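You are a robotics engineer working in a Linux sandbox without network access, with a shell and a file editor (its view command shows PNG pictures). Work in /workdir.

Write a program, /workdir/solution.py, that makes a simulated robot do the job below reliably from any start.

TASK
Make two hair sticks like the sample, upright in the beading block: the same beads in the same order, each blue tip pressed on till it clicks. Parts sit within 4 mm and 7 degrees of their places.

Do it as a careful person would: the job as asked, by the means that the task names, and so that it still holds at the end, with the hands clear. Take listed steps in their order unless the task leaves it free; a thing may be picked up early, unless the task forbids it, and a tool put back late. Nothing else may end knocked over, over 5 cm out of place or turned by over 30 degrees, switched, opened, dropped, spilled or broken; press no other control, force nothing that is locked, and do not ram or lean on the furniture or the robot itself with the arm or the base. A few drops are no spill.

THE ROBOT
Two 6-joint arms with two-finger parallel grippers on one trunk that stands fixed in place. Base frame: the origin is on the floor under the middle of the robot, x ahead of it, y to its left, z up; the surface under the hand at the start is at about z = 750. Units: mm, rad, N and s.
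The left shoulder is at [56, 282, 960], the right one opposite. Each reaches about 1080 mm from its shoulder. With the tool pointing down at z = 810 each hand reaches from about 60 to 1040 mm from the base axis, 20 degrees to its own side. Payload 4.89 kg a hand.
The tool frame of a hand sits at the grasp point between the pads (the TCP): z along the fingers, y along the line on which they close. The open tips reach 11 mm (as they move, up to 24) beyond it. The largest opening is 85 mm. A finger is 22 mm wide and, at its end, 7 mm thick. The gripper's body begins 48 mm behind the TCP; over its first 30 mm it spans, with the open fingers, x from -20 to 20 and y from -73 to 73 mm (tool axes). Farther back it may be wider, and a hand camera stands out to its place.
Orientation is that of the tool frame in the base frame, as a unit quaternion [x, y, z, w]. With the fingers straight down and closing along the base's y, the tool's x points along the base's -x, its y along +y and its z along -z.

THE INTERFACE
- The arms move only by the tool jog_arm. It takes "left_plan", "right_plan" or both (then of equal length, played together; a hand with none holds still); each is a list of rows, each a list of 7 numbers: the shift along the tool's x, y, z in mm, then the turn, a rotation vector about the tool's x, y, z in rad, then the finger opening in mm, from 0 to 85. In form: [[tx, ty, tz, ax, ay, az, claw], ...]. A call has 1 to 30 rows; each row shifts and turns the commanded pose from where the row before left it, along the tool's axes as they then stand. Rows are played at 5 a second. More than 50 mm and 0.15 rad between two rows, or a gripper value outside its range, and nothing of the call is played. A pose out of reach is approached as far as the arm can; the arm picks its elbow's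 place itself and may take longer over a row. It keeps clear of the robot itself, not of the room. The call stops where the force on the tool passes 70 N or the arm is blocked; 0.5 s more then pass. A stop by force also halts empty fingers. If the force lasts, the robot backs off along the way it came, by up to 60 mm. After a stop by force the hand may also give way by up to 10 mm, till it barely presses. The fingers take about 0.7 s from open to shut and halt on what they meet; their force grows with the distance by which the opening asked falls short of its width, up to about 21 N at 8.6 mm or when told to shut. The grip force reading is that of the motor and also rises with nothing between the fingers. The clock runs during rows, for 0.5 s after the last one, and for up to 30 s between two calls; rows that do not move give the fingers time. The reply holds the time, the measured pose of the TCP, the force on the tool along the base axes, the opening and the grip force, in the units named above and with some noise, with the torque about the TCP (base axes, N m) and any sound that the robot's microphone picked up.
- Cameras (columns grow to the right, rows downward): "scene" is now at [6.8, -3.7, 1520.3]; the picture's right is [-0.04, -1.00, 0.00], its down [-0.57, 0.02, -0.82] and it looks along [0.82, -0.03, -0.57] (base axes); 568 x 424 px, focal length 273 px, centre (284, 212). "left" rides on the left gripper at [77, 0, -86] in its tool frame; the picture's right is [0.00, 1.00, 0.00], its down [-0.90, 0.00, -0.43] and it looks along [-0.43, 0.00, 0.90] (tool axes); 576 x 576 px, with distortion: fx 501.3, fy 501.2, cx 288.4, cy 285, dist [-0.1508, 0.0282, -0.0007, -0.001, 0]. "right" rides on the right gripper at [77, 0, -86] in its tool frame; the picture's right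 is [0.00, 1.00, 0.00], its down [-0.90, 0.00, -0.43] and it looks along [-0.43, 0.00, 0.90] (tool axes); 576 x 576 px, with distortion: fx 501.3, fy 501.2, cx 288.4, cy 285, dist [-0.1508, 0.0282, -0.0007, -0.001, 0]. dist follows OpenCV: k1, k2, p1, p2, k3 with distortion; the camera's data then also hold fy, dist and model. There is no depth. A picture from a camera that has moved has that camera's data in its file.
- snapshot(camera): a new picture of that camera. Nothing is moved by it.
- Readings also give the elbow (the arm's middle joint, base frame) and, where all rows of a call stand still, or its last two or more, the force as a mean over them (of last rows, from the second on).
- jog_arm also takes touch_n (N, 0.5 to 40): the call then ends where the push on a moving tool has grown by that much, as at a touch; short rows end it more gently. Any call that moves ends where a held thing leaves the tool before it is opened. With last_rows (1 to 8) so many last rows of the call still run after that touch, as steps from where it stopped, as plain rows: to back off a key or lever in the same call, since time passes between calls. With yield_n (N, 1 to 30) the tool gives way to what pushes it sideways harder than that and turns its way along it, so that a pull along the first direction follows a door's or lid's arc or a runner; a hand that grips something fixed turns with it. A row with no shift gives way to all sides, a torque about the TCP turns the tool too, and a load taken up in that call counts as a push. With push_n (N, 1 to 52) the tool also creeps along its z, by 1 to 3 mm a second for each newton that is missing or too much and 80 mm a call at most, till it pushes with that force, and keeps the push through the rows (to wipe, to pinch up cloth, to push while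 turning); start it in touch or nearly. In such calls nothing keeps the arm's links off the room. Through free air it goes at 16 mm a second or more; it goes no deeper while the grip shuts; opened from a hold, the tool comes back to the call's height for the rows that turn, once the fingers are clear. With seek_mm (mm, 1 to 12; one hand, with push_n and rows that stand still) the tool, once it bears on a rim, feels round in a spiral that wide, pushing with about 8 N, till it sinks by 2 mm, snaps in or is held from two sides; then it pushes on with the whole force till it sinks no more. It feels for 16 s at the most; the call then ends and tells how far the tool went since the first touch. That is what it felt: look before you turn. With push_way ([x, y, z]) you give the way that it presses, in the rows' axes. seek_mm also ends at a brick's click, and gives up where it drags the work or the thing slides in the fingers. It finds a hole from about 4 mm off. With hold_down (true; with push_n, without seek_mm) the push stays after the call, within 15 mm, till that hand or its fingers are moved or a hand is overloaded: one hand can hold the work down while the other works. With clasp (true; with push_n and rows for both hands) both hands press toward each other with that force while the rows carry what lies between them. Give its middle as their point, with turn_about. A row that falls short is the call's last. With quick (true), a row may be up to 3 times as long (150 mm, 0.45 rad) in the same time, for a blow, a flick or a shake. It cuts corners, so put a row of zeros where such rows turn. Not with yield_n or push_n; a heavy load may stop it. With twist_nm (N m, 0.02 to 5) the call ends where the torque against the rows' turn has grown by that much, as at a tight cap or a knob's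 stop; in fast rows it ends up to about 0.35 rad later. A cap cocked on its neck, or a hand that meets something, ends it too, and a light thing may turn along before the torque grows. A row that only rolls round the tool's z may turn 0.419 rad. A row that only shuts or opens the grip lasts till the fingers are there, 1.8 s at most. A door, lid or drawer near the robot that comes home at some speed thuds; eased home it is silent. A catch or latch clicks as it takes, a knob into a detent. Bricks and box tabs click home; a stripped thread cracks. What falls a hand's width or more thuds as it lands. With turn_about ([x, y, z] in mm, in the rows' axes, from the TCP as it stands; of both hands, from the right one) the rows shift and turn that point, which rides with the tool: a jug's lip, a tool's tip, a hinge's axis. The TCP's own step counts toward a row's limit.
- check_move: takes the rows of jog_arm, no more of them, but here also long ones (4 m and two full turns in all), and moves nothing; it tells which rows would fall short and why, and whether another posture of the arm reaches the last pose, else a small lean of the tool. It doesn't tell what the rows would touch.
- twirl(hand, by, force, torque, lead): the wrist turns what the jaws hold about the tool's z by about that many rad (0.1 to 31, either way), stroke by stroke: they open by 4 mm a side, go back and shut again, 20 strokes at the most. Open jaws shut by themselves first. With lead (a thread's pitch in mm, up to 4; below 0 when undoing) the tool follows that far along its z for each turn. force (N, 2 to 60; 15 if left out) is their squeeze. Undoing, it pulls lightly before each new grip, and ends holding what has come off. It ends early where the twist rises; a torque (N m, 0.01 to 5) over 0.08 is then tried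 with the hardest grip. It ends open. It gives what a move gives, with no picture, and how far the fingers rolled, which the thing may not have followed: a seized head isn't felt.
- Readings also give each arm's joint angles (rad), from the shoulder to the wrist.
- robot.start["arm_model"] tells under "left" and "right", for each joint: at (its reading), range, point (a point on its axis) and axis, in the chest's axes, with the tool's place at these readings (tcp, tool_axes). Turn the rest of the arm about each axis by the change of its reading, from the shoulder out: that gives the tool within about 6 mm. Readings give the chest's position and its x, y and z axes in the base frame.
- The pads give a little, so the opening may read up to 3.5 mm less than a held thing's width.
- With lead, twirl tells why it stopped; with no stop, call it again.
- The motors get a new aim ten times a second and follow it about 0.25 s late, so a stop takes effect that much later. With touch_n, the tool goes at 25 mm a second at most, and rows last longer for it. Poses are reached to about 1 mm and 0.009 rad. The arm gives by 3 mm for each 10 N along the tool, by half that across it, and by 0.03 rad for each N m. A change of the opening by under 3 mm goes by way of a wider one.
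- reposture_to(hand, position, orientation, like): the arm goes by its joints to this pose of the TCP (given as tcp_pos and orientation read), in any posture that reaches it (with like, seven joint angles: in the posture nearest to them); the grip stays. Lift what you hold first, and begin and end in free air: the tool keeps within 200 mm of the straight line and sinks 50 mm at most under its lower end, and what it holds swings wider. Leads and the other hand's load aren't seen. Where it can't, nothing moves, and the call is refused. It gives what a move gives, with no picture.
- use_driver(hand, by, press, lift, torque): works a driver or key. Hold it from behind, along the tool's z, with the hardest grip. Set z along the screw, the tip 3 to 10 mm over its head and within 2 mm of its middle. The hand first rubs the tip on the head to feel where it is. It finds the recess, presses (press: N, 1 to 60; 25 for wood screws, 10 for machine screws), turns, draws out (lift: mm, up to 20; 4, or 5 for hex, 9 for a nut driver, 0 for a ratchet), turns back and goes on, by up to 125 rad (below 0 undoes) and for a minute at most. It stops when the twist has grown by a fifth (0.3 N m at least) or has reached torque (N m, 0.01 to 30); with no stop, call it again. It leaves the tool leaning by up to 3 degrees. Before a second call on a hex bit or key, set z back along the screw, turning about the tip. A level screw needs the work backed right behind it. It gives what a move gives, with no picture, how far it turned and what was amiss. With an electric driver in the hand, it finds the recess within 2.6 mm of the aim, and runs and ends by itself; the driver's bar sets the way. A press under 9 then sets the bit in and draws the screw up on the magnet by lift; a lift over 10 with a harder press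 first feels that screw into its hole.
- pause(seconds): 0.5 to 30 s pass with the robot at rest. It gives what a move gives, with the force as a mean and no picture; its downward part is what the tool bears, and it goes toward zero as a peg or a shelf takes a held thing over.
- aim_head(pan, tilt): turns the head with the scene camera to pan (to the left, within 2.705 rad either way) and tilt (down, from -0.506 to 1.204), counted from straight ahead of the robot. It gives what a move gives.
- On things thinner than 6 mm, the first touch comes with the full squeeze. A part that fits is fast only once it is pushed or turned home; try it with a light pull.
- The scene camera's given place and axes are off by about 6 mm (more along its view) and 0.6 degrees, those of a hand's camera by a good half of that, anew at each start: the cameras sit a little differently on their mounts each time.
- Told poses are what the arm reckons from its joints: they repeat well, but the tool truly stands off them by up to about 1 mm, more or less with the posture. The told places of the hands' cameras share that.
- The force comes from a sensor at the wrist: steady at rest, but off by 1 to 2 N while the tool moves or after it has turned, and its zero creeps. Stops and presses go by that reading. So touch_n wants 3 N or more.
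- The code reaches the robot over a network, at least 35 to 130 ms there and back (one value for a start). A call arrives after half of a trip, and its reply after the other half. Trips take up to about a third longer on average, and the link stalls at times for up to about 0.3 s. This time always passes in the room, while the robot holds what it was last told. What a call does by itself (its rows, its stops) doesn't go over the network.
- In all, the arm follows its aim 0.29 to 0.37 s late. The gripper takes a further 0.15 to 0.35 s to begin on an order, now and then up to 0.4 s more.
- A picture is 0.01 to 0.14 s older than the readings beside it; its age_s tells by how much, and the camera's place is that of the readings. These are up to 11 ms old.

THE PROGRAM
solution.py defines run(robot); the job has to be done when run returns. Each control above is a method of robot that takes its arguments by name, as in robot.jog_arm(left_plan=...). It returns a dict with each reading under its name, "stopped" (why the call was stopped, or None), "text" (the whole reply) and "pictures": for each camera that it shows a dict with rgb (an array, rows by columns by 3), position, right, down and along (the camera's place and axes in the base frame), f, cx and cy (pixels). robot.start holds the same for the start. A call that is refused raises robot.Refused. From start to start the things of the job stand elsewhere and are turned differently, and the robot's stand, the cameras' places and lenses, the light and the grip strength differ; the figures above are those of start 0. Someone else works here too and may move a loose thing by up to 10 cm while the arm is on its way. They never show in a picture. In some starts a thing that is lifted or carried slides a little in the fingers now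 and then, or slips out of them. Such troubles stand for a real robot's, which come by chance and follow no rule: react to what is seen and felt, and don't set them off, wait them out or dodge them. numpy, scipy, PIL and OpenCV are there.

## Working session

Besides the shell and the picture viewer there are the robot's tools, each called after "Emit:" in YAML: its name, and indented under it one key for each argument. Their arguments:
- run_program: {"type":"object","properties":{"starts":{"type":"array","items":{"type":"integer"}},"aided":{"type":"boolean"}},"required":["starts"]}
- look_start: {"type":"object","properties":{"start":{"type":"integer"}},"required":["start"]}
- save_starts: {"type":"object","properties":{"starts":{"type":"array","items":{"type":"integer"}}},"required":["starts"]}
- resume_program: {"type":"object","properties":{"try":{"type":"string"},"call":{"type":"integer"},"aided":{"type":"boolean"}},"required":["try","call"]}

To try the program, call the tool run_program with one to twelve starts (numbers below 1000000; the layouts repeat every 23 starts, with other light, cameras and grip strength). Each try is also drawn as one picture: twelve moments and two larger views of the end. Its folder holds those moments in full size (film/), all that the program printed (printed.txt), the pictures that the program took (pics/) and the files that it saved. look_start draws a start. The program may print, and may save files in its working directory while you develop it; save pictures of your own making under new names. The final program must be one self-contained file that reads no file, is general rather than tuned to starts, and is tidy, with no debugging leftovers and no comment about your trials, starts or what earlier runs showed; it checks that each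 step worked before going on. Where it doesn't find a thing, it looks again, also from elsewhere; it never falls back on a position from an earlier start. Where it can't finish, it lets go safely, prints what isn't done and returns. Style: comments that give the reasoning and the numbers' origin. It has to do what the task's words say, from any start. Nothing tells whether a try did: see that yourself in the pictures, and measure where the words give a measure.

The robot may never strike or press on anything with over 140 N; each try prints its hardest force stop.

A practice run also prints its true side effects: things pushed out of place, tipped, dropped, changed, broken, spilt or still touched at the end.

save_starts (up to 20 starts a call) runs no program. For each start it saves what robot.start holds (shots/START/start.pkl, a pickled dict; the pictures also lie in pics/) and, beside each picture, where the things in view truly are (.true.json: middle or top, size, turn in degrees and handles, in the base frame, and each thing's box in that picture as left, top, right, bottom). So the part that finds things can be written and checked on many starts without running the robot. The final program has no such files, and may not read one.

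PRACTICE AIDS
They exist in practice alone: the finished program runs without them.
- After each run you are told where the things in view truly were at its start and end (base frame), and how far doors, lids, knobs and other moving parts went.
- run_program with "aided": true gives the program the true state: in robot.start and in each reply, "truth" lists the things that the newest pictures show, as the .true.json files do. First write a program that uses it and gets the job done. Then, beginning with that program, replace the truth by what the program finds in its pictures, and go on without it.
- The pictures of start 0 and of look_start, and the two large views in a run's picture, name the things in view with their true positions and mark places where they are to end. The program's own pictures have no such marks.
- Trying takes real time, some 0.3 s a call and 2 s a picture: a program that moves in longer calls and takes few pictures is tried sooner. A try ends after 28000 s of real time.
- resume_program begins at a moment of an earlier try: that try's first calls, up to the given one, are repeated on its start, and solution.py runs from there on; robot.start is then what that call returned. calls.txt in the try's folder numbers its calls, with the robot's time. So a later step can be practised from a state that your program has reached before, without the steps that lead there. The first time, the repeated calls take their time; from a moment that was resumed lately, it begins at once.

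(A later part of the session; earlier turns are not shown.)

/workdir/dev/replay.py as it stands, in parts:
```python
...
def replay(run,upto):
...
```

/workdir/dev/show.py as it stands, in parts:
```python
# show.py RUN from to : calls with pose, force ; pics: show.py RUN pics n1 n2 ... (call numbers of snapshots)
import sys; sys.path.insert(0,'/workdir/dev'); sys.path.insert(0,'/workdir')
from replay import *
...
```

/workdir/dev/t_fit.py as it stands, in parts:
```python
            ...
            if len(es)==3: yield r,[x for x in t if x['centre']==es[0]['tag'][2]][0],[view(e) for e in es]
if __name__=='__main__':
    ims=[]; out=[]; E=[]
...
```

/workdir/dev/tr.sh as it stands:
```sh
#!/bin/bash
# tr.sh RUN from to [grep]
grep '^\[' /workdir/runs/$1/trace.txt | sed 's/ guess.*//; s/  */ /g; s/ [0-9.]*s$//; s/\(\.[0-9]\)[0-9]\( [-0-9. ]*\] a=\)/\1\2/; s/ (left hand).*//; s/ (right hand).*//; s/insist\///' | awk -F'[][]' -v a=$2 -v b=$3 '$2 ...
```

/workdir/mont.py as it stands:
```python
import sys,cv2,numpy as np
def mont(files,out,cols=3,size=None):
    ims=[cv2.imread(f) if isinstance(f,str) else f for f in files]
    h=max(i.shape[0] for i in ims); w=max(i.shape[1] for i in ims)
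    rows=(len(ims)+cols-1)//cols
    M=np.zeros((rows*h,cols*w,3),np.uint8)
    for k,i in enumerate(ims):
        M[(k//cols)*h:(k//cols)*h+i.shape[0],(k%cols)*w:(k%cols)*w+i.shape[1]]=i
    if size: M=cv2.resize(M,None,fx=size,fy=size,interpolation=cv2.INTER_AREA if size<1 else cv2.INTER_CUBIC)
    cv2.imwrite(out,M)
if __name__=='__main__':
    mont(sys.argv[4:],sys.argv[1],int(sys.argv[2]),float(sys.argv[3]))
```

Emit:
run_program:
  starts: [7,20,2,3,4,5,6,8,11,12]
  aided: true

```text
start 7: the program ran to its end; ended at 1134 s after 547 calls; force stops 0; side effects: none; picture: runs/015_start7/film.png
truly, at the start (base frame, mm): hair stick middle [795.0, 150.0, 774.0], turned 0.0 degrees; barrel bead middle [932.0, 365.0, 765.0], turned 25.0 degrees; disc bead middle [759.0, 81.0, 760.0], turned -17.0 degrees; round bead middle [860.0, 14.0, 765.0], turned -170.0 degrees; small bead middle [767.0, 430.0, 756.0], turned -147.0 degrees; hair stick middle [842.0, 150.0, 774.0], turned 0.0 degrees; disc bead middle [865.0, -28.0, 763.0], turned 84.0 degrees; round bead middle [983.0, 66.0, 765.0], turned -81.0 degrees; small bead middle [870.0, -147.0, 756.0], turned -50.0 degrees; pointed tip middle [744.0, 33.0, 757.0], turned -58.0 degrees; pointed tip middle [833.0, -102.0, 757.0], turned 155.0 degrees; polishing cloth middle [671.0, -505.0, 768.0], its own corners [[603.0, -430.0, 755.0], [585.0, -513.0, 756.0], [752.0, -527.0, 751.0], [712.0, -407.0, 751.0]], 24% lying open; wooden liner brush middle [815.0, -195.0, 753.0], turned 103.0 degrees
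truly, at the end (base frame, mm): hair stick middle [924.0, 189.0, 850.0], turned 33.0 degrees; barrel bead middle [924.0, 188.0, 883.0], turned 52.0 degrees; disc bead middle [926.0, 112.0, 895.0], turned 74.0 degrees; round bead middle [924.0, 188.0, 907.0], turned 177.0 degrees; small bead middle [926.0, 112.0, 921.0], turned -95.0 degrees; hair stick middle [925.0, 111.0, 850.0], turned 28.0 degrees; barrel bead middle [926.0, 111.0, 883.0], turned 105.0 degrees; disc bead middle [924.0, 188.0, 895.0], turned 90.0 degrees; round bead middle [926.0, 111.0, 907.0], turned -42.0 degrees; small bead middle [923.0, 187.0, 921.0], turned -16.0 degrees; pointed tip middle [923.0, 187.0, 936.0], turned -57.0 degrees; polishing cloth middle [671.0, -505.0, 768.0], its own corners [[603.0, -430.0, 755.0], [585.0, -513.0, 756.0], [752.0, -527.0, 751.0], [712.0, -407.0, 751.0]], 24% lying open
truly, parts that move: curing lamp drawer slides from 0 (shut) to 100 (open) mm: 0 at the start, 0 to 0 on the way, 0 at the end; curing lamp button slides from 0 (shut) to 2 (open) mm: -0 at the start, -0 to -0 on the way, -0 at the end; banding wheel turns from 0 (shut) to 360 (open) degrees: -0 at the start, -0 to -0 on the way, -0 at the end
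[86] The sample, from the collar up: red bead, white bead, green bead, yellow bead
[547] Both hair sticks stand finished in the block.
[547] calls 547 cpu 262 05:35 06:11

start 20: the program ran to its end; ended at 1246 s after 608 calls; force stops 0; side effects: stick bead red on the floor; picture: runs/015_start20/film.png
truly, at the start (base frame, mm): hair stick middle [745.0, 0.0, 774.0], turned 0.0 degrees; barrel bead middle [794.0, 194.0, 765.0], turned 5.0 degrees; disc bead middle [749.0, 129.0, 763.0], turned -82.0 degrees; round bead middle [818.0, 139.0, 765.0], turned 1.0 degrees; small bead middle [722.0, 246.0, 756.0], turned -174.0 degrees; hair stick middle [792.0, 0.0, 774.0], turned 0.0 degrees; barrel bead middle [763.0, -280.0, 757.0], turned 112.0 degrees; disc bead middle [875.0, 112.0, 763.0], turned 137.0 degrees; round bead middle [680.0, -176.0, 757.0], turned 69.0 degrees; small bead middle [863.0, -126.0, 764.0], turned 158.0 degrees; pointed tip middle [958.0, -49.0, 767.0], turned 20.0 degrees; pointed tip middle [959.0, 78.0, 767.0], turned -104.0 degrees; flat paint brush middle [755.0, 335.0, 754.0], turned -98.0 degrees; resin brush middle [788.0, 335.0, 753.0], turned -94.0 degrees; wooden liner brush middle [765.0, -345.0, 753.0], turned 103.0 degrees; mixing dish middle [890.0, 300.0, 763.0], turned -60.0 degrees
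truly, at the end (base frame, mm): hair stick middle [876.0, -39.0, 850.0], turned -19.0 degrees; hair stick middle [876.0, 40.0, 850.0], turned -24.0 degrees; barrel bead middle [127.0, 197.0, 9.0], turned -41.0 degrees; disc bead middle [875.0, 112.0, 763.0], turned 137.0 degrees; round bead middle [680.0, -176.0, 757.0], turned 69.0 degrees; pointed tip middle [798.0, -160.0, 767.0], turned 15.0 degrees; painted t-shirt middle [603.0, 539.0, 782.0], its own corners (two of the hem, then the upper outer ends) [[524.0, 535.0, 751.0], [596.0, 543.0, 751.0], [652.0, 441.0, 751.0], [548.0, 616.0, 751.0]], the middle of its top edge [687.0, 517.0, 755.0], 20% lying open; polishing cloth middle [621.0, -655.0, 768.0], its own corners [[553.0, -580.0, 755.0], [534.0, -663.0, 756.0], [702.0, -677.0, 751.0], [662.0, -557.0, 751.0]], 24% lying open
truly, parts that move: banding wheel turns from 0 (shut) to 360 (open) degrees: -0 at the start, -0 to -0 on the way, -0 at the end; curing lamp button slides from 0 (shut) to 2 (open) mm: -0 at the start, -0 to -0 on the way, -0 at the end; curing lamp drawer slides from 0 (shut) to 100 (open) mm: 0 at the start, 0 to 0 on the way, 0 at the end; plain jewellery box lid turns from 0 (shut) to 105 (open) degrees: -0 at the start, -0 to -0 on the way, -0 at the end; red jewellery box lid turns from 0 (shut) to 105 (open) degrees: -0 at the start, -0 to -0 on the way, -0 at the end
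[93] The sample, from the collar up: red bead, white bead, green bead, yellow bead
[414] Trying again: the red bead has turned too far in the fingers.
[428] Trying again: the red bead has slipped out of the fingers.
[608] Not done: the left hair stick: no loose red bead is to be seen.
[608] calls 608 cpu 306 05:35 06:13

start 2: the program ran to its end; ended at 1238 s after 596 calls; force stops 0; side effects: none; picture: runs/015_start2/film.png
truly, at the start (base frame, mm): hair stick middle [695.0, 150.0, 774.0], turned 0.0 degrees; barrel bead middle [798.0, 248.0, 765.0], turned 109.0 degrees; disc bead middle [825.0, 345.0, 763.0], turned -75.0 degrees; round bead middle [854.0, 2.0, 765.0], turned -27.0 degrees; small bead middle [908.0, 153.0, 764.0], turned -145.0 degrees; hair stick middle [742.0, 150.0, 774.0], turned 0.0 degrees; barrel bead middle [896.0, 228.0, 765.0], turned 130.0 degrees; disc bead middle [875.0, -53.0, 763.0], turned 72.0 degrees; round bead middle [681.0, -68.0, 765.0], turned -167.0 degrees; small bead middle [688.0, -22.0, 764.0], turned 12.0 degrees; pointed tip middle [652.0, 117.0, 757.0], turned -75.0 degrees; pointed tip middle [812.0, -20.0, 767.0], turned -134.0 degrees; wooden liner brush middle [715.0, -195.0, 753.0], turned 103.0 degrees; blue paint jar lid middle [825.0, -125.0, 785.0], turned -80.0 degrees; cotton bud middle [785.0, -210.0, 752.0], turned 70.0 degrees; blue paint jar middle [825.0, -125.0, 768.0], turned -80.0 degrees
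truly, at the end (base frame, mm): hair stick middle [826.0, 189.0, 850.0], turned -38.0 degrees; barrel bead middle [827.0, 188.0, 883.0], turned 81.0 degrees; disc bead middle [827.0, 109.0, 895.0], turned -92.0 degrees; round bead middle [827.0, 109.0, 907.0], turned -30.0 degrees; small bead middle [828.0, 109.0, 921.0], turned -133.0 degrees; hair stick middle [826.0, 109.0, 850.0], turned -63.0 degrees; barrel bead middle [827.0, 108.0, 883.0], turned 144.0 degrees; disc bead middle [828.0, 189.0, 895.0], turned 88.0 degrees; round bead middle [828.0, 189.0, 907.0], turned -155.0 degrees; small bead middle [827.0, 188.0, 921.0], turned 54.0 degrees; pointed tip middle [828.0, 188.0, 936.0], turned -126.0 degrees; polishing cloth middle [571.0, -505.0, 768.0], its own corners [[503.0, -430.0, 755.0], [485.0, -513.0, 756.0], [652.0, -527.0, 751.0], [612.0, -407.0, 751.0]], 24% lying open; painted t-shirt middle [553.0, 689.0, 782.0], its own corners (two of the hem, then the upper outer ends) [[474.0, 685.0, 751.0], [546.0, 693.0, 751.0], [602.0, 591.0, 751.0], [498.0, 766.0, 751.0]], the middle of its top edge [637.0, 667.0, 755.0], 20% lying open; flat paint brush middle [705.0, 485.0, 754.0], turned -98.0 degrees; resin brush middle [738.0, 485.0, 753.0], turned -94.0 degrees
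truly, parts that move: banding wheel turns from 0 (shut) to 360 (open) degrees: -0 at the start, -0 to -0 on the way, -0 at the end
[93] The sample, from the collar up: red bead, white bead, green bead, yellow bead
[195] Trying again: the left arm did not arrive: stopped in row 11 (left hand): the held thing left the tool; the commanded pose is now the measured one.
[460] Trying again: the left arm did not arrive: stopped in row 22 (left hand): the held thing left the tool; the commanded pose is now the measured one.
[596] Both hair sticks stand finished in the block.
[596] calls 596 cpu 281 05:36 06:15

start 3: the program ran to its end; ended at 1274 s after 578 calls; force stops 0; side effects: none; picture: runs/015_start3/film.png
truly, at the start (base frame, mm): hair stick middle [745.0, -50.0, 774.0], turned 0.0 degrees; barrel bead middle [945.0, 17.0, 765.0], turned -11.0 degrees; disc bead middle [797.0, 217.0, 757.0], turned 25.0 degrees; round bead middle [903.0, -145.0, 765.0], turned -13.0 degrees; hair stick middle [792.0, -50.0, 774.0], turned 0.0 degrees; barrel bead middle [730.0, -250.0, 765.0], turned -77.0 degrees; disc bead middle [897.0, -231.0, 763.0], turned -12.0 degrees; round bead middle [945.0, -249.0, 765.0], turned 90.0 degrees; small bead middle [894.0, -268.0, 764.0], turned 155.0 degrees; pointed tip middle [727.0, 121.0, 767.0], turned 178.0 degrees; pointed tip middle [822.0, -250.0, 767.0], turned 39.0 degrees; wooden liner brush middle [765.0, -395.0, 753.0], turned 103.0 degrees; flat paint brush middle [755.0, 285.0, 754.0], turned -98.0 degrees; blue paint jar lid middle [875.0, -325.0, 785.0], turned -80.0 degrees; cotton bud middle [835.0, -410.0, 752.0], turned 70.0 degrees; blue paint jar middle [875.0, -325.0, 768.0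], turned -80.0 degrees
truly, at the end (base frame, mm): hair stick middle [876.0, -10.0, 850.0], turned -15.0 degrees; disc bead middle [873.0, -92.0, 895.0], turned 146.0 degrees; round bead middle [878.0, -10.0, 907.0], turned -34.0 degrees; small bead middle [872.0, -92.0, 921.0], turned -110.0 degrees; hair stick middle [874.0, -91.0, 850.0], turned -45.0 degrees; barrel bead middle [877.0, -10.0, 883.0], turned 135.0 degrees; disc bead middle [878.0, -10.0, 895.0], turned 14.0 degrees; round bead middle [873.0, -92.0, 907.0], turned 94.0 degrees; small bead middle [878.0, -10.0, 921.0], turned 93.0 degrees; pointed tip middle [872.0, -92.0, 936.0], turned 169.0 degrees; pointed tip middle [878.0, -10.0, 936.0], turned -13.0 degrees; painted t-shirt middle [603.0, 489.0, 782.0], its own corners (two of the hem, then the upper outer ends) [[524.0, 485.0, 751.0], [596.0, 493.0, 751.0], [652.0, 391.0, 751.0], [548.0, 566.0, 751.0]], the middle of its top edge [687.0, 467.0, 755.0], 20% lying open
truly, parts that move: banding wheel turns from 0 (shut) to 360 (open) degrees: -0 at the start, -0 to -0 on the way, -0 at the end; curing lamp button slides from 0 (shut) to 2 (open) mm: -0 at the start, -0 to -0 on the way, -0 at the end
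[93] The sample, from the collar up: red bead, white bead, green bead, yellow bead
[578] Both hair sticks stand finished in the block.
[578] calls 578 cpu 354 05:35 06:16

start 4: the program ran to its end; ended at 1408 s after 702 calls; force stops 0; side effects: none; picture: runs/015_start4/film.png
truly, at the start (base frame, mm): hair stick middle [745.0, 150.0, 774.0], turned 0.0 degrees; barrel bead middle [845.0, 268.0, 765.0], turned 24.0 degrees; disc bead middle [726.0, 445.0, 755.0], turned 27.0 degrees; round bead middle [671.0, 73.0, 758.0], turned 136.0 degrees; small bead middle [805.0, 291.0, 764.0], turned -36.0 degrees; hair stick middle [792.0, 150.0, 774.0], turned 0.0 degrees; barrel bead middle [775.0, -68.0, 765.0], turned -73.0 degrees; disc bead middle [935.0, -15.0, 763.0], turned -38.0 degrees; round bead middle [954.0, 201.0, 765.0], turned 108.0 degrees; small bead middle [827.0, 34.0, 764.0], turned -4.0 degrees; pointed tip middle [932.0, 39.0, 767.0], turned -176.0 degrees; flat paint brush middle [755.0, 485.0, 754.0], turned -98.0 degrees; resin brush middle [788.0, 485.0, 753.0], turned -94.0 degrees; sample middle [932.0, 300.0, 852.0], turned -90.0 degrees; wooden liner brush middle [765.0, -195.0, 753.0], turned 103.0 degrees; mixing dish middle [890.0, 450.0, 763.0], turned -60.0 degrees
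truly, at the end (base frame, mm): hair stick middle [876.0, 190.0, 850.0], turned -44.0 degrees; barrel bead middle [877.0, 189.0, 883.0], turned 26.0 degrees; disc bead middle [877.0, 189.0, 895.0], turned 122.0 degrees; round bead middle [877.0, 188.0, 907.0], turned 175.0 degrees; small bead middle [878.0, 113.0, 921.0], turned -16.0 degrees; hair stick middle [877.0, 112.0, 850.0], turned -67.0 degrees; barrel bead middle [878.0, 112.0, 883.0], turned -64.0 degrees; disc bead middle [878.0, 112.0, 895.0], turned -29.0 degrees; round bead middle [878.0, 112.0, 907.0], turned 151.0 degrees; small bead middle [877.0, 188.0, 921.0], turned 7.0 degrees; pointed tip middle [877.0, 188.0, 936.0], turned -141.0 degrees; polishing cloth middle [621.0, -505.0, 768.0], its own corners [[553.0, -430.0, 755.0], [535.0, -513.0, 756.0], [702.0, -527.0, 751.0], [662.0, -407.0, 751.0]], 24% lying open; painted t-shirt middle [603.0, 689.0, 782.0], its own corners (two of the hem, then the upper outer ends) [[524.0, 685.0, 751.0], [596.0, 693.0, 751.0], [652.0, 591.0, 751.0], [548.0, 766.0, 751.0]], the middle of its top edge [687.0, 667.0, 755.0], 20% lying open
truly, parts that move: banding wheel turns from 0 (shut) to 360 (open) degrees: -0 at the start, -0 to -0 on the way, -0 at the end; curing lamp button slides from 0 (shut) to 2 (open) mm: -0 at the start, -0 to -0 on the way, -0 at the end; curing lamp drawer slides from 0 (shut) to 100 (open) mm: 0 at the start, 0 to 0 on the way, 0 at the end
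[86] The sample, from the collar up: red bead, white bead, green bead, yellow bead
[214] Trying again: the white bead is no longer where it was.
[363] Trying again: the blue tip is not seen in its place.
[702] Both hair sticks stand finished in the block.
[702] calls 702 cpu 298 05:35 06:17

start 5: the program ran to its end; ended at 1882 s after 610 calls; force stops 0; side effects: none; picture: runs/015_start5/film.png
truly, at the start (base frame, mm): hair stick middle [745.0, -50.0, 774.0], turned 0.0 degrees; barrel bead middle [807.0, 230.0, 759.0], turned 135.0 degrees; disc bead middle [798.0, -179.0, 763.0], turned -32.0 degrees; round bead middle [819.0, 112.0, 765.0], turned 28.0 degrees; small bead middle [739.0, 167.0, 764.0], turned 152.0 degrees; hair stick middle [792.0, -50.0, 774.0], turned 0.0 degrees; barrel bead middle [822.0, -4.0, 765.0], turned 177.0 degrees; disc bead middle [938.0, -215.0, 763.0], turned -13.0 degrees; round bead middle [740.0, -290.0, 757.0], turned 51.0 degrees; small bead middle [929.0, -166.0, 764.0], turned -16.0 degrees; pointed tip middle [793.0, 178.0, 767.0], turned 33.0 degrees; wooden liner brush middle [765.0, -395.0, 753.0], turned 103.0 degrees; blue paint jar lid middle [875.0, -325.0, 785.0], turned -80.0 degrees; blue paint jar middle [875.0, -325.0, 768.0], turned -80.0 degrees; cotton bud middle [835.0, -410.0, 752.0], turned 70.0 degrees; flat paint brush middle [755.0, 285.0, 754.0], turned -98.0 degrees
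truly, at the end (base frame, mm): hair stick middle [876.0, -10.0, 850.0], turned -18.0 degrees; barrel bead middle [877.0, -9.0, 883.0], turned -89.0 degrees; disc bead middle [877.0, -9.0, 895.0], turned -58.0 degrees; round bead middle [877.0, -9.0, 907.0], turned 50.0 degrees; small bead middle [877.0, -9.0, 921.0], turned -140.0 degrees; hair stick middle [874.0, -90.0, 850.0], turned -38.0 degrees; barrel bead middle [872.0, -90.0, 883.0], turned 167.0 degrees; disc bead middle [873.0, -90.0, 895.0], turned -1.0 degrees; round bead middle [873.0, -90.0, 907.0], turned 48.0 degrees; small bead middle [872.0, -90.0, 921.0], turned 21.0 degrees; painted t-shirt middle [603.0, 489.0, 782.0], its own corners (two of the hem, then the upper outer ends) [[524.0, 485.0, 751.0], [596.0, 493.0, 751.0], [652.0, 391.0, 751.0], [548.0, 566.0, 751.0]], the middle of its top edge [687.0, 467.0, 755.0], 20% lying open
truly, parts that move: banding wheel turns from 0 (shut) to 360 (open) degrees: -0 at the start, -0 to -0 on the way, -0 at the end; curing lamp button slides from 0 (shut) to 2 (open) mm: -0 at the start, -0 to -0 on the way, -0 at the end
[110] The sample, from the collar up: red bead, white bead, green bead, yellow bead
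[120] Trying again: the blue tip is no longer where it was.
[130] Trying again: the blue tip is no longer where it was.
[140] Trying again: the blue tip is no longer where it was.
[150] Trying again: the blue tip is no longer where it was.
[160] Trying again: the blue tip is no longer where it was.
[170] Going on: the blue tip is no longer where it was.
[555] Trying again: there is no room to grip the blue tip at [932.  -2. 768.].
[561] Trying again: there is no room to grip the blue tip at [932.  -2. 768.].
[567] Trying again: there is no room to grip the blue tip at [932.  -2. 768.].
[573] Trying again: there is no room to grip the blue tip at [932.  -2. 768.].
[579] Trying again: there is no room to grip the blue tip at [932.  -2. 768.].
[585] Trying again: there is no room to grip the blue tip at [933.  -3. 765.].
[591] Trying again: there is no room to grip the blue tip at [932.  -2. 768.].
[597] Trying again: there is no room to grip the blue tip at [932.  -2. 768.].
[603] Trying again: there is no room to grip the blue tip at [933.  -3. 768.].
[610] Not done: the left hair stick: there is no room to grip the blue tip at [932.  -2. 768.].
[610] calls 610 cpu 1393 05:35 06:42

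start 6: the program ran to its end; ended at 1162 s after 553 calls; force stops 0; side effects: none; picture: runs/015_start6/film.png
truly, at the start (base frame, mm): hair stick middle [745.0, -50.0, 774.0], turned 0.0 degrees; barrel bead middle [749.0, -160.0, 765.0], turned -89.0 degrees; disc bead middle [958.0, -21.0, 763.0], turned 65.0 degrees; round bead middle [792.0, -161.0, 765.0], turned -118.0 degrees; small bead middle [789.0, 150.0, 764.0], turned 172.0 degrees; hair stick middle [792.0, -50.0, 774.0], turned 0.0 degrees; barrel bead middle [726.0, -320.0, 757.0], turned -69.0 degrees; disc bead middle [729.0, 116.0, 763.0], turned 36.0 degrees; round bead middle [772.0, -255.0, 765.0], turned 163.0 degrees; small bead middle [909.0, -141.0, 764.0], turned -95.0 degrees; pointed tip middle [791.0, 109.0, 767.0], turned -47.0 degrees; pointed tip middle [916.0, -240.0, 767.0], turned -46.0 degrees; wooden liner brush middle [765.0, -395.0, 753.0], turned 103.0 degrees; blue paint jar lid middle [875.0, -325.0, 785.0], turned -80.0 degrees; cotton bud middle [835.0, -410.0, 752.0], turned 70.0 degrees; cotton bud middle [858.0, -435.0, 752.0], turned 81.0 degrees
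truly, at the end (base frame, mm): hair stick middle [876.0, -11.0, 850.0], turned -16.0 degrees; barrel bead middle [877.0, -90.0, 883.0], turned -141.0 degrees; disc bead middle [878.0, -90.0, 895.0], turned 19.0 degrees; round bead middle [877.0, -12.0, 907.0], turned -140.0 degrees; small bead middle [877.0, -13.0, 921.0], turned -131.0 degrees; hair stick middle [876.0, -90.0, 850.0], turned -50.0 degrees; barrel bead middle [877.0, -12.0, 883.0], turned 137.0 degrees; disc bead middle [877.0, -12.0, 895.0], turned 109.0 degrees; round bead middle [878.0, -90.0, 907.0], turned 146.0 degrees; small bead middle [878.0, -90.0, 921.0], turned -117.0 degrees; pointed tip middle [877.0, -13.0, 936.0], turned 11.0 degrees; pointed tip middle [878.0, -90.0, 936.0], turned -39.0 degrees; painted t-shirt middle [603.0, 489.0, 782.0], its own corners (two of the hem, then the upper outer ends) [[524.0, 485.0, 751.0], [596.0, 493.0, 751.0], [652.0, 391.0, 751.0], [548.0, 566.0, 751.0]], the middle of its top edge [687.0, 467.0, 755.0], 20% lying open
truly, parts that move: banding wheel turns from 0 (shut) to 360 (open) degrees: -0 at the start, -0 to -0 on the way, -0 at the end; curing lamp button slides from 0 (shut) to 2 (open) mm: -0 at the start, -0 to -0 on the way, -0 at the end
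[110] The sample, from the collar up: red bead, white bead, green bead, yellow bead
[553] Both hair sticks stand finished in the block.
[553] calls 553 cpu 330 05:35 06:13

start 8: the program ran to its end; ended at 1066 s after 540 calls; force stops 0; side effects: none; picture: runs/015_start8/film.png
truly, at the start (base frame, mm): hair stick middle [695.0, 0.0, 774.0], turned 0.0 degrees; barrel bead middle [690.0, 196.0, 765.0], turned -154.0 degrees; disc bead middle [827.0, 196.0, 763.0], turned -47.0 degrees; round bead middle [727.0, -160.0, 765.0], turned -165.0 degrees; small bead middle [728.0, 244.0, 757.0], turned 173.0 degrees; hair stick middle [742.0, 0.0, 774.0], turned 0.0 degrees; barrel bead middle [908.0, -165.0, 765.0], turned 121.0 degrees; disc bead middle [790.0, -112.0, 763.0], turned 85.0 degrees; round bead middle [759.0, -296.0, 757.0], turned -22.0 degrees; small bead middle [805.0, 137.0, 764.0], turned 158.0 degrees; pointed tip middle [669.0, 148.0, 767.0], turned -38.0 degrees; pointed tip middle [710.0, -227.0, 767.0], turned 89.0 degrees; wooden liner brush middle [715.0, -345.0, 753.0], turned 103.0 degrees; cotton bud middle [785.0, -360.0, 752.0], turned 70.0 degrees; blue paint jar lid middle [825.0, -275.0, 785.0], turned -80.0 degrees; cotton bud middle [808.0, -385.0, 752.0], turned 81.0 degrees
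truly, at the end (base frame, mm): hair stick middle [826.0, 40.0, 850.0], turned -18.0 degrees; barrel bead middle [827.0, 40.0, 883.0], turned -161.0 degrees; disc bead middle [827.0, 40.0, 895.0], turned -61.0 degrees; round bead middle [828.0, 40.0, 907.0], turned 156.0 degrees; small bead middle [828.0, 41.0, 921.0], turned -154.0 degrees; hair stick middle [826.0, -41.0, 850.0], turned -45.0 degrees; barrel bead middle [827.0, -42.0, 883.0], turned 146.0 degrees; disc bead middle [828.0, -41.0, 895.0], turned 75.0 degrees; round bead middle [828.0, -42.0, 907.0], turned -4.0 degrees; small bead middle [828.0, -42.0, 921.0], turned 142.0 degrees; pointed tip middle [828.0, 41.0, 936.0], turned 24.0 degrees; painted t-shirt middle [553.0, 539.0, 782.0], its own corners (two of the hem, then the upper outer ends) [[474.0, 535.0, 751.0], [546.0, 543.0, 751.0], [602.0, 441.0, 751.0], [498.0, 616.0, 751.0]], the middle of its top edge [637.0, 517.0, 755.0], 20% lying open; polishing cloth middle [571.0, -655.0, 768.0], its own corners [[503.0, -580.0, 755.0], [484.0, -663.0, 756.0], [652.0, -677.0, 751.0], [612.0, -557.0, 751.0]], 24% lying open; flat paint brush middle [705.0, 335.0, 754.0], turned -98.0 degrees; wooden liner brush middle [715.0, -345.0, 753.0], turned 103.0 degrees; resin brush middle [738.0, 335.0, 753.0], turned -94.0 degrees
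truly, parts that move: banding wheel turns from 0 (shut) to 360 (open) degrees: -0 at the start, -0 to -0 on the way, -0 at the end; curing lamp button slides from 0 (shut) to 2 (open) mm: -0 at the start, -0 to -0 on the way, -0 at the end; curing lamp drawer slides from 0 (shut) to 100 (open) mm: 0 at the start, 0 to 0 on the way, 0 at the end
[93] The sample, from the collar up: red bead, white bead, green bead, yellow bead
[540] Both hair sticks stand finished in the block.
[540] calls 540 cpu 241 05:36 06:10

start 11: the program ran to its end; ended at 1155 s after 567 calls; force stops 0; side effects: none; picture: runs/015_start11/film.png
truly, at the start (base frame, mm): hair stick middle [745.0, 51.0, 774.0], turned 0.0 degrees; barrel bead middle [787.0, 222.0, 765.0], turned 97.0 degrees; disc bead middle [789.0, 336.0, 758.0], turned 64.0 degrees; round bead middle [725.0, 251.0, 765.0], turned -7.0 degrees; small bead middle [854.0, 201.0, 764.0], turned 77.0 degrees; hair stick middle [792.0, 51.0, 774.0], turned 0.0 degrees; barrel bead middle [830.0, 150.0, 765.0], turned -105.0 degrees; disc bead middle [959.0, -237.0, 755.0], turned -69.0 degrees; round bead middle [794.0, -83.0, 765.0], turned -7.0 degrees; small bead middle [725.0, 161.0, 764.0], turned 179.0 degrees; pointed tip middle [722.0, 212.0, 767.0], turned 104.0 degrees; pointed tip middle [716.0, -101.0, 767.0], turned -94.0 degrees; painted t-shirt middle [603.0, 589.0, 782.0], its own corners (two of the hem, then the upper outer ends) [[524.0, 585.0, 751.0], [596.0, 593.0, 751.0], [652.0, 491.0, 751.0], [548.0, 666.0, 751.0]], the middle of its top edge [687.0, 567.0, 755.0], 20% lying open; flat paint brush middle [755.0, 385.0, 754.0], turned -98.0 degrees; resin brush middle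 [800.0, 395.0, 753.0], turned -94.0 degrees; yellow pendant middle [830.0, 610.0, 805.0], turned -90.0 degrees
truly, at the end (base frame, mm): hair stick middle [876.0, 91.0, 850.0], turned 9.0 degrees; barrel bead middle [877.0, 10.0, 883.0], turned 146.0 degrees; disc bead middle [877.0, 11.0, 895.0], turned 148.0 degrees; round bead middle [878.0, 11.0, 907.0], turned 37.0 degrees; small bead middle [878.0, 11.0, 921.0], turned 41.0 degrees; hair stick middle [876.0, 11.0, 850.0], turned -27.0 degrees; barrel bead middle [877.0, 92.0, 883.0], turned -101.0 degrees; disc bead middle [877.0, 92.0, 895.0], turned -59.0 degrees; round bead middle [877.0, 92.0, 907.0], turned -1.0 degrees; small bead middle [877.0, 93.0, 921.0], turned -151.0 degrees; pointed tip middle [877.0, 92.0, 936.0], turned -91.0 degrees; painted t-shirt middle [603.0, 589.0, 782.0], its own corners (two of the hem, then the upper outer ends) [[524.0, 585.0, 751.0], [596.0, 593.0, 751.0], [652.0, 491.0, 751.0], [548.0, 666.0, 751.0]], the middle of its top edge [687.0, 567.0, 755.0], 20% lying open; polishing cloth middle [621.0, -605.0, 768.0], its own corners [[553.0, -530.0, 755.0], [535.0, -613.0, 756.0], [703.0, -626.0, 751.0], [662.0, -507.0, 751.0]], 24% lying open; flat paint brush middle [755.0, 385.0, 754.0], turned -98.0 degrees
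truly, parts that move: curing lamp button slides from 0 (shut) to 2 (open) mm: -0 at the start, -0 to -0 on the way, -0 at the end; banding wheel turns from 0 (shut) to 360 (open) degrees: -0 at the start, -0 to -0 on the way, -0 at the end
[91] The sample, from the collar up: red bead, white bead, green bead, yellow bead
[138] Trying again: the right arm did not arrive: stopped in row 1 (right hand): the held thing left the tool; the commanded pose is now the measured one.
[223] Trying again: the white bead is no longer where it was.
[567] Both hair sticks stand finished in the block.
[567] calls 567 cpu 280 05:35 06:11

start 12: the program ran to its end; ended at 618 s after 272 calls; force stops 0; side effects: stick bead yellow is still touched; picture: runs/015_start12/film.png
truly, at the start (base frame, mm): hair stick middle [695.0, 150.0, 774.0], turned 0.0 degrees; barrel bead middle [802.0, 343.0, 765.0], turned 106.0 degrees; disc bead middle [751.0, 365.0, 763.0], turned -109.0 degrees; round bead middle [731.0, 27.0, 765.0], turned -78.0 degrees; small bead middle [907.0, 128.0, 764.0], turned 2.0 degrees; hair stick middle [742.0, 150.0, 774.0], turned 0.0 degrees; disc bead middle [737.0, -47.0, 763.0], turned -141.0 degrees; small bead middle [699.0, -29.0, 764.0], turned 78.0 degrees; pointed tip middle [622.0, 190.0, 757.0], turned -123.0 degrees; pointed tip middle [677.0, -73.0, 767.0], turned -145.0 degrees; wooden liner brush middle [715.0, -195.0, 753.0], turned 103.0 degrees; cotton bud middle [785.0, -210.0, 752.0], turned 70.0 degrees; polishing cloth middle [571.0, -505.0, 768.0], its own corners [[503.0, -430.0, 755.0], [485.0, -513.0, 756.0], [652.0, -527.0, 751.0], [612.0, -407.0, 751.0]], 24% lying open; blue paint jar lid middle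 [825.0, -125.0, 785.0], turned -80.0 degrees; cotton bud middle [808.0, -235.0, 752.0], turned 81.0 degrees; blue paint jar middle [825.0, -125.0, 768.0], turned -80.0 degrees
truly, at the end (base frame, mm): hair stick middle [825.0, 190.0, 850.0], turned -39.0 degrees; small bead middle [907.0, 128.0, 800.0], turned 1.0 degrees; hair stick middle [824.0, 111.0, 850.0], turned -72.0 degrees; beading block middle [825.0, 150.0, 784.0], turned -90.0 degrees; white paint jar middle [972.0, 205.0, 768.0], turned -98.0 degrees; daisy pendant middle [985.0, 45.0, 751.0], turned -115.0 degrees; small project board middle [790.0, 150.0, 762.0], turned -90.0 degrees; yellow paint jar lid middle [955.0, 278.0, 785.0], turned -68.0 degrees; black paint jar lid middle [1018.0, 254.0, 785.0], turned -115.0 degrees; sample middle [882.0, 300.0, 852.0], turned -90.0 degrees; black paint jar middle [1018.0, 254.0, 768.0], turned -115.0 degrees; red and green earring middle [938.0, -76.0, 751.0], turned -70.0 degrees; orange paint jar lid middle [964.0, 353.0, 785.0], turned -124.0 degrees; red paint jar lid middle [1042.0, 322.0, 785.0], turned -49.0 degrees; orange paint jar middle [964.0, 353.0, 768.0], turned -124.0 degrees; curing lamp drawer middle [1129.0, 50.0, 770.0], slid to 0.0 (shut 0.0, open 100.0)
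truly, parts that move: curing lamp button slides from 0 (shut) to 2 (open) mm: -0 at the start, -0 to -0 on the way, -0 at the end; curing lamp drawer slides from 0 (shut) to 100 (open) mm: 0 at the start, 0 to 0 on the way, 0 at the end
[85] The sample, from the collar up: red bead, white bead, green bead, yellow bead
[262] Trying again: the left arm has no free way to [858. 145. 977.].
[262] Trying again: the left arm has no free way to [858. 145. 977.].
[263] Trying again: the left arm has no free way to [690. 264. 822.].
[263] Trying again: the left arm has no free way to [859. 146. 977.].
[264] Trying again: the left arm has no free way to [690. 264. 822.].
[264] Trying again: the left arm has no free way to [862. 142. 977.].
[265] Trying again: the left arm has no free way to [690. 264. 822.].
[265] Trying again: the left arm has no free way to [858. 146. 977.].
[266] Trying again: the left arm has no free way to [690. 264. 822.].
[267] Trying again: the left arm has no free way to [690. 264. 822.].
[268] Trying again: the left arm has no free way to [690. 264. 822.].
[270] Trying again: the left arm has no free way to [691. 264. 823.].
[271] Trying again: the left arm has no free way to [691. 264. 823.].
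[272] Trying again: the left arm has no free way to [ 460.  420. 1090.].
[272] Trying again: the left arm has no free way to [ 460.  420. 1090.].
[272] Not done: the right hair stick: the left arm has no free way to [859. 146. 977.].
[272] Not done: the left hair stick: the left arm has no free way to [691. 264. 822.].
[272] Not done: emptying the hands: the left arm has no free way to [691. 264. 823.].
[272] Not done: parking the left arm: the left arm has no free way to [ 460.  420. 1090.].
[272] calls 272 cpu 184 05:35 05:55
```

```bash
cd /workdir && dev/tr.sh 015_start20 398 440; python3 dev/show.py 015_start20 403 430 | grep -v snap | cut -c1-130; python3 dev/show.py 015_start20 pics 0.66 405 412 414 419 422 425 428
```

```text
[402] examine red bead c=[ 762.6 -280.23 757. ] a=[0. 0. 1.] cl=1.87 cr=0.80 ERR=[-0.3 -0.2 0. ] tilt 0/0
[402] plan_grasp right p=[ 764.65 -282.89 777.46] z=[-0.26 0.35 -0.9 ] y=[0.8 0.59 0. ] open=32.0 final=True held=[-6. 0. 19.84] [ 0.44 0. -0.9 ]
[405] refind red bead c=[ 762.4 -280.49 757. ] a=[0. 0. 1.] cl=2.66 cr=0.88 ERR=[-0.5 -0.5 0. ] tilt 0/0
[408] pick gap=17.9 held=[-5.87 -0. 19.95]
[414] fit_pin (pin c=[874.4 39.99 930.79] a=[-0.01 0. 1. ] cl=1.44 cr=0.00; collar c=[874.46 40.01 867.98] a=[-0.01 0. 1. ] cl=1.77 cr=0.00)
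[414] sight_mouth [874.4 39.99 934.79]
[414] fit_held red bead c=[-15.6 -0.79 11.29] a=[ 0.95 0.07 -0.32] cl=2.48 cr=0.00 ERR=[-0.5 0.8 -1. ] tilt 46/27
[414] line_up SETBACK the red bead has turned too far in the fingers
[414] PRINT Trying again: the red bead has turned too far in the fingers.
[419] fit_pin (pin c=[874.7 40.15 929.97] a=[-0. 0. 1.] cl=1.15 cr=0.00; collar c=[875.26 40.02 866.83] a=[-0. 0. 1.] cl=0.00 cr=0.00)
[419] sight_mouth [874.73 40.16 933.97]
[419] fit_held red bead c=[-15.8 -0.87 11.28] a=[ 0.95 0. -0.3 ] cl=2.34 cr=0.00 ERR=[ 1.1 0.9 -1. ] tilt 4/54
[422] fit_held red bead c=[-16.2 -0.78 11.63] a=[ 0.95 -0.01 -0.32] cl=2.10 cr=0.00 ERR=[ 1.7 0.4 -1.3] tilt 4/54
[425] fit_held red bead c=[-16.7 -0.6 12.16] a=[ 0.38 -0.43 -0.82] cl=2.21 cr=0.00 ERR=[ 1.3 0.3 -2.1] tilt 52/52
[426] STOPPED make_sticks/add/put_in_place/line_up/line/play stopped in row 3
[426] HEARD make_sticks/add/put_in_place/line_up/line/play ['heard: thud']
[427] HEARD make_sticks/add/put_in_place/line_up/line/play ['heard: thud, thud']
[428] line_up SETBACK the red bead has slipped out of the fingers
[428] PRINT Trying again: the red bead has slipped out of the fingers.
403 885 set_claw/settle r 2 [756.7, -272.6, 832.3] F [0.8, 1.7, -0.4] gap 31.6  
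404 887 take_hold/travel r 3 [764.7, -282.7, 812.6] F [0.9, 1.9, 0.2] gap 31.6  
406 889 take_hold/line r 8 [764.9, -282.9, 782.4] F [0.8, -0.8, -0.7] gap 31.6  
407 891 take_hold/line r 5 [765.2, -282.8, 777.5] F [-0.4, -0.1, 0.7] gap 31.6  
408 892 set_claw/settle r 2 [765.2, -282.8, 777.7] F [-0.4, 0.1, 0.3] gap 17.9  
409 894 pick/line r 4 [764.7, -283.0, 813.7] F [0.2, 0.0, 0.2] gap 17.9  
410 901 line_up/travel r 30 [863.1, -41.9, 993.3] F [-1.3, -1.4, -1.0] gap 17.9  
411 903 line_up/travel r 6 [876.8, -8.9, 977.2] F [-1.3, -1.3, 0.4] gap 17.9  
413 904 line_up/travel r 3 [828.5, 25.8, 977.0] F [-1.3, -1.6, -0.4] gap 17.9  
415 913 line_up/travel r 30 [804.2, 33.8, 975.4] F [4.5, 5.9, 2.1] gap 17.9  
416 919 line_up/travel r 25 [785.2, 39.8, 974.6] F [6.4, 5.7, 2.9] gap 17.9  
418 920 line_up/travel r 4 [803.9, 97.0, 974.7] F [6.3, 6.1, 2.6] gap 17.9  
420 924 line_up/line r 8 [869.3, 42.7, 970.2] F [5.4, 6.5, 2.6] gap 17.9  
421 925 line_up/line r 3 [869.3, 42.7, 962.8] F [0.2, 0.5, 0.3] gap 17.9  
423 927 line_up/line r 1 [868.0, 41.4, 971.3] F [0.4, 0.3, 0.3] gap 17.9  
424 928 line_up/line r 3 [868.0, 41.5, 963.5] F [-0.2, -0.3, 0.7] gap 17.9  
426 929 line_up/line r 7 [871.7, 39.0, 964.7] F [0.2, 0.2, 0.7] gap 0.0 stopped in row 3 (right hand): the held thing left the too
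427 931 line_up/line r 4 [878.3, 28.8, 959.2] F [-0.1, 0.2, 1.4] gap 0.0  ['heard: thud, thud']
429 932 set_claw/settle r 2 [878.2, 28.9, 959.3] F [0.1, 0.0, 1.1] gap 12.0  
430 934 travel/get_clear r 1 [878.3, 28.8, 970.9] F [-0.3, 0.1, 0.1] gap 12.0  
```

View /tmp/m.png

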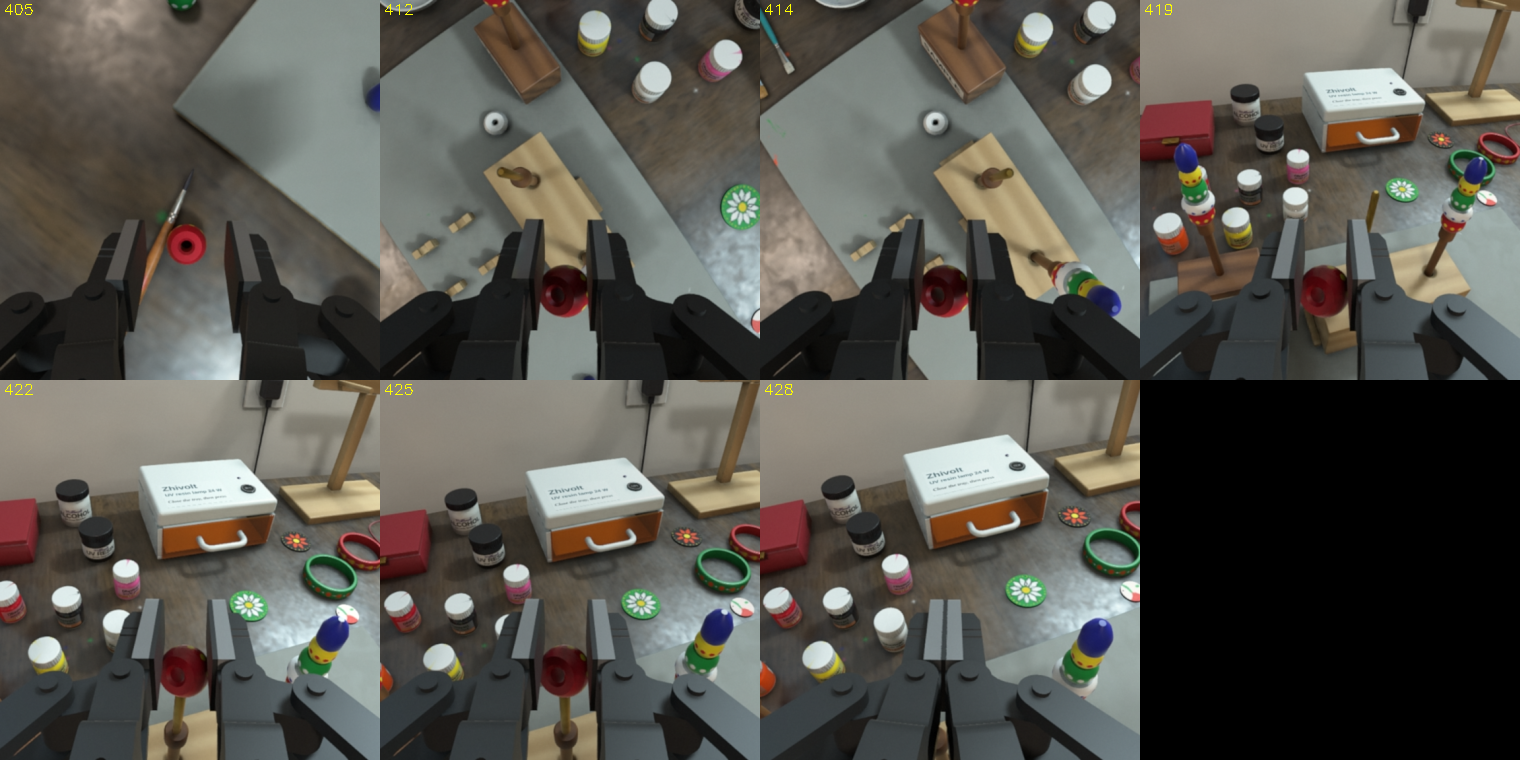

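```bash
cd /workdir && cat > dev/state.py <<'E'
# state.py RUN N : replay to call N and store the bench in /tmp/st_RUN_N.pkl ; load(run,n) gives it back with the current lib
import sys,pickle,os
sys.path.insert(0,'/workdir/dev'); sys.path.insert(0,'/workdir')
def load(run,n):
    import lib
    return pickle.load(open(f'/tmp/st_{run}_{n}.pkl','rb'))
if __name__=='__main__':
    from replay import replay
    M,fr=replay('/workdir/runs/'+sys.argv[1],int(sys.argv[2])); b=fr['run'].get('bench') or fr['insist']['bench']
    for a in b.arms: a.robot=None; a.reply=None
    pickle.dump(b,open(f'/tmp/st_{sys.argv[1]}_{sys.argv[2]}.pkl','wb'))
E
export OMP_NUM_THREADS=1 OPENBLAS_NUM_THREADS=1
(python3 dev/state.py 015_start20 402 > /tmp/a.log 2>&1 &) ; python3 dev/state.py 015_start12 262 >/tmp/b.log 2>&1; python3 dev/state.py 015_start5 119 > /tmp/c.log 2>&1; tail -n2 /tmp/[abc].log; ls /tmp/st_*; dev/tr.sh 015_start5 110 142; dev/tr.sh 015_start12 85 92;  dev/tr.sh 015_start12 250 263; python3 dev/show.py 015_start5 pics 0.66 116 120 130 140
```

```text
==> /tmp/a.log <==
[93] The sample, from the collar up: red bead, white bead, green bead, yellow bead
[402] calls 402 cpu 223 06:44 06:48

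==> /tmp/b.log <==
[262] Trying again: the left arm has no free way to [858. 145. 977.].
[262] calls 262 cpu 128 06:44 06:46

==> /tmp/c.log <==
[110] The sample, from the collar up: red bead, white bead, green bead, yellow bead
[119] calls 119 cpu 155 06:46 06:49
/tmp/st_015_start12_262.pkl
/tmp/st_015_start20_402.pkl
/tmp/st_015_start5_119.pkl
[110] fit_upright_tip blue tip c=[931.3 99.21 937.72] a=[0. 0. 1.] cl=2.75 cr=0.72 ERR=[ -0.7 101.2 170.7] tilt 0/0
[110] read_stick (blue tip c=[931.3 99.21 937.72] a=[0. 0. 1.] cl=2.75 cr=0.72 ERR=[ -0.7 101.2 170.7] tilt 0/0; (red bead; white bead; green bead; yellow bead))
[110] PRINT The sample, from the collar up: red bead, white bead, green bead, yellow bead
[110] plan_grasp left p=[813.62 -4.14 785.63] z=[ 0.67 -0. -0.74] y=[-0.02 -1. -0.02] open=32.0 final=True held=[-7. 0. 20.84] [ 0.62 -0. -0.78]
[110] plan_grasp right p=[ 927.8 -168.76 786.13] z=[ 0.29 0.33 -0.9 ] y=[ 0.7 -0.72 -0.04] open=27.0 final=True held=[-7. -0. 20.97] [ 0.44 0. -0.9 ]
[110] plan_grasp None
[117] examine blue tip c=[932.2 -1.68 767.5 ] a=[0. 0. 1.] cl=1.53 cr=0.75 ERR=[0.2 0.3 0.5] tilt 0/0
[117] plan_grasp right p=[934.28 -3.81 786.97] z=[ 0.24 0.1 -0.96] y=[0.01 0.99 0.11] open=25.91794871794872 final=False held=[ 6.74 -0. 18.5 ] [-0.1 -0. -0.99]
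[120] refind blue tip c=[931.6 -2.11 767.5 ] a=[0. 0. 1.] cl=0.66 cr=0.00 ERR=[-0.3 -0.1 0.5] tilt 0/0
[120] PRINT Trying again: the blue tip is no longer where it was.
[120] plan_grasp right p=[813.62 -4.14 785.63] z=[ 0.67 -0. -0.74] y=[-0.02 -1. -0.02] open=32.0 final=True held=[-7. 0. 20.84] [ 0.62 -0. -0.78]
[120] plan_grasp right p=[ 928.88 -169.08 786.13] z=[ 0.14 0.42 -0.9 ] y=[ 0.92 -0.4 -0.04] open=27.0 final=True held=[-7. -0. 20.97] [ 0.42 0. -0.91]
[120] plan_grasp None
[127] examine blue tip c=[932.1 -1.69 767.5 ] a=[0. 0. 1.] cl=1.46 cr=0.62 ERR=[0.2 0.3 0.5] tilt 0/0
[127] plan_grasp right p=[934.22 -3.82 786.97] z=[ 0.24 0.1 -0.96] y=[0.01 0.99 0.11] open=25.91794871794872 final=False held=[ 6.74 -0. 18.5 ] [-0.1 -0. -0.99]
[130] refind blue tip c=[931.6 -1.72 767.5 ] a=[0. 0. 1.] cl=0.54 cr=0.00 ERR=[-0.4 0.3 0.5] tilt 0/0
[130] PRINT Trying again: the blue tip is no longer where it was.
[130] plan_grasp right p=[813.62 -4.14 785.63] z=[ 0.67 -0. -0.74] y=[-0.02 -1. -0.02] open=32.0 final=True held=[-7. 0. 20.84] [ 0.62 -0. -0.78]
[130] plan_grasp right p=[ 928.88 -169.08 786.13] z=[ 0.14 0.42 -0.9 ] y=[ 0.92 -0.4 -0.04] open=27.0 final=True held=[-7. -0. 20.97] [ 0.42 0. -0.91]
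[130] plan_grasp None
[137] examine blue tip c=[932.1 -1.75 767.5 ] a=[0. 0. 1.] cl=1.51 cr=0.70 ERR=[0.2 0.3 0.5] tilt 0/0
[137] plan_grasp right p=[934.24 -3.88 786.97] z=[ 0.24 0.1 -0.96] y=[0.01 0.99 0.11] open=25.91794871794872 final=False held=[ 6.74 -0. 18.5 ] [-0.1 -0. -0.99]
[140] refind blue tip c=[931.9 -1.72 767.5 ] a=[0. 0. 1.] cl=0.64 cr=0.00 ERR=[-0. 0.3 0.5] tilt 0/0
[140] PRINT Trying again: the blue tip is no longer where it was.
[140] plan_grasp right p=[813.62 -4.14 785.63] z=[ 0.67 -0. -0.74] y=[-0.02 -1. -0.02] open=32.0 final=True held=[-7. 0. 20.84] [ 0.62 -0. -0.78]
[140] plan_grasp right p=[ 928.88 -169.08 786.13] z=[ 0.14 0.42 -0.9 ] y=[ 0.92 -0.4 -0.04] open=27.0 final=True held=[-7. -0. 20.97] [ 0.42 0. -0.91]
[140] plan_grasp None
[85] fit_upright_tip blue tip c=[881.8 300.2 936.83] a=[0. 0. 1.] cl=2.68 cr=0.79 ERR=[204.9 373.2 169.8] tilt 0/0
[85] read_stick (blue tip c=[881.8 300.2 936.83] a=[0. 0. 1.] cl=2.68 cr=0.79 ERR=[204.9 373.2 169.8] tilt 0/0; (red bead; white bead; green bead; yellow bead))
[85] PRINT The sample, from the collar up: red bead, white bead, green bead, yellow bead
[85] plan_grasp right p=[855.34 24.42 785.26] z=[ 0.16 0.54 -0.83] y=[ 0.96 -0.28 0. ] open=32.0 final=True held=[-6. -0. 19.84] [ 0.61 -0. -0.79]
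[85] plan_grasp right p=[895.11 73.89 784.11] z=[ 0.01 0.72 -0.69] y=[ 1. -0.03 -0.01] open=30.0 final=True held=[-6. -0. 19.91] [ 0.77 0. -0.64]
[85] plan_grasp left p=[908.62 132.44 785.78] z=[-0.19 -0.46 -0.87] y=[-0.92 0.4 -0.01] open=27.0 final=True held=[-7. 0. 20.97] [ 0.51 0. -0.86]
[91] examine stick c=[741.6 150.55 773.21] a=[ 0. -1. -0.] cl=1.64 cr=0.46 ERR=[-0.3 0.6 -0.8] tilt 90/90
[91] plan_grasp left p=[739.55 119.37 789.56] z=[ 0.11 0.56 -0.82] y=[0.99 0. 0.13] open=21.6 final=True held=[16.63 -0. 31.11] [-0.83 -0. -0.56]
[255] examine yellow bead c=[907.0 128.35 764. ] a=[0. 0. 1.] cl=3.00 cr=0.88 ERR=[0.1 0.3 0. ] tilt 0/0
[255] plan_grasp left p=[908.23 131.01 785.92] z=[-0.18 -0.4 -0.9 ] y=[-0.92 0.4 0. ] open=27.0 final=True held=[-7. 0. 20.97] [ 0.44 0. -0.9 ]
[258] refind yellow bead c=[906.7 128.05 764. ] a=[0. 0. 1.] cl=3.40 cr=0.94 ERR=[-0.2 0. 0. ] tilt 0/0
[261] pick gap=14.0 held=[-7.1 0. 21.01]
[262] line_up SETBACK the left arm has no free way to [858. 145. 977.]
[262] PRINT Trying again: the left arm has no free way to [858. 145. 977.].
[262] line_up SETBACK the left arm has no free way to [858. 145. 977.]
[262] PRINT Trying again: the left arm has no free way to [858. 145. 977.].
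[263] fit_held yellow bead c=[-7.2 -0.1 21.15] a=[ 0.46 0.01 -0.89] cl=3.81 cr=0.00 ERR=[ 0.6 -0.1 -0.2] tilt 1/0
[263] set_down SETBACK the left arm has no free way to [690. 264. 822.]
[263] PRINT Trying again: the left arm has no free way to [690. 264. 822.].
[263] line_up SETBACK the left arm has no free way to [859. 146. 977.]
[263] PRINT Trying again: the left arm has no free way to [859. 146. 977.].
```

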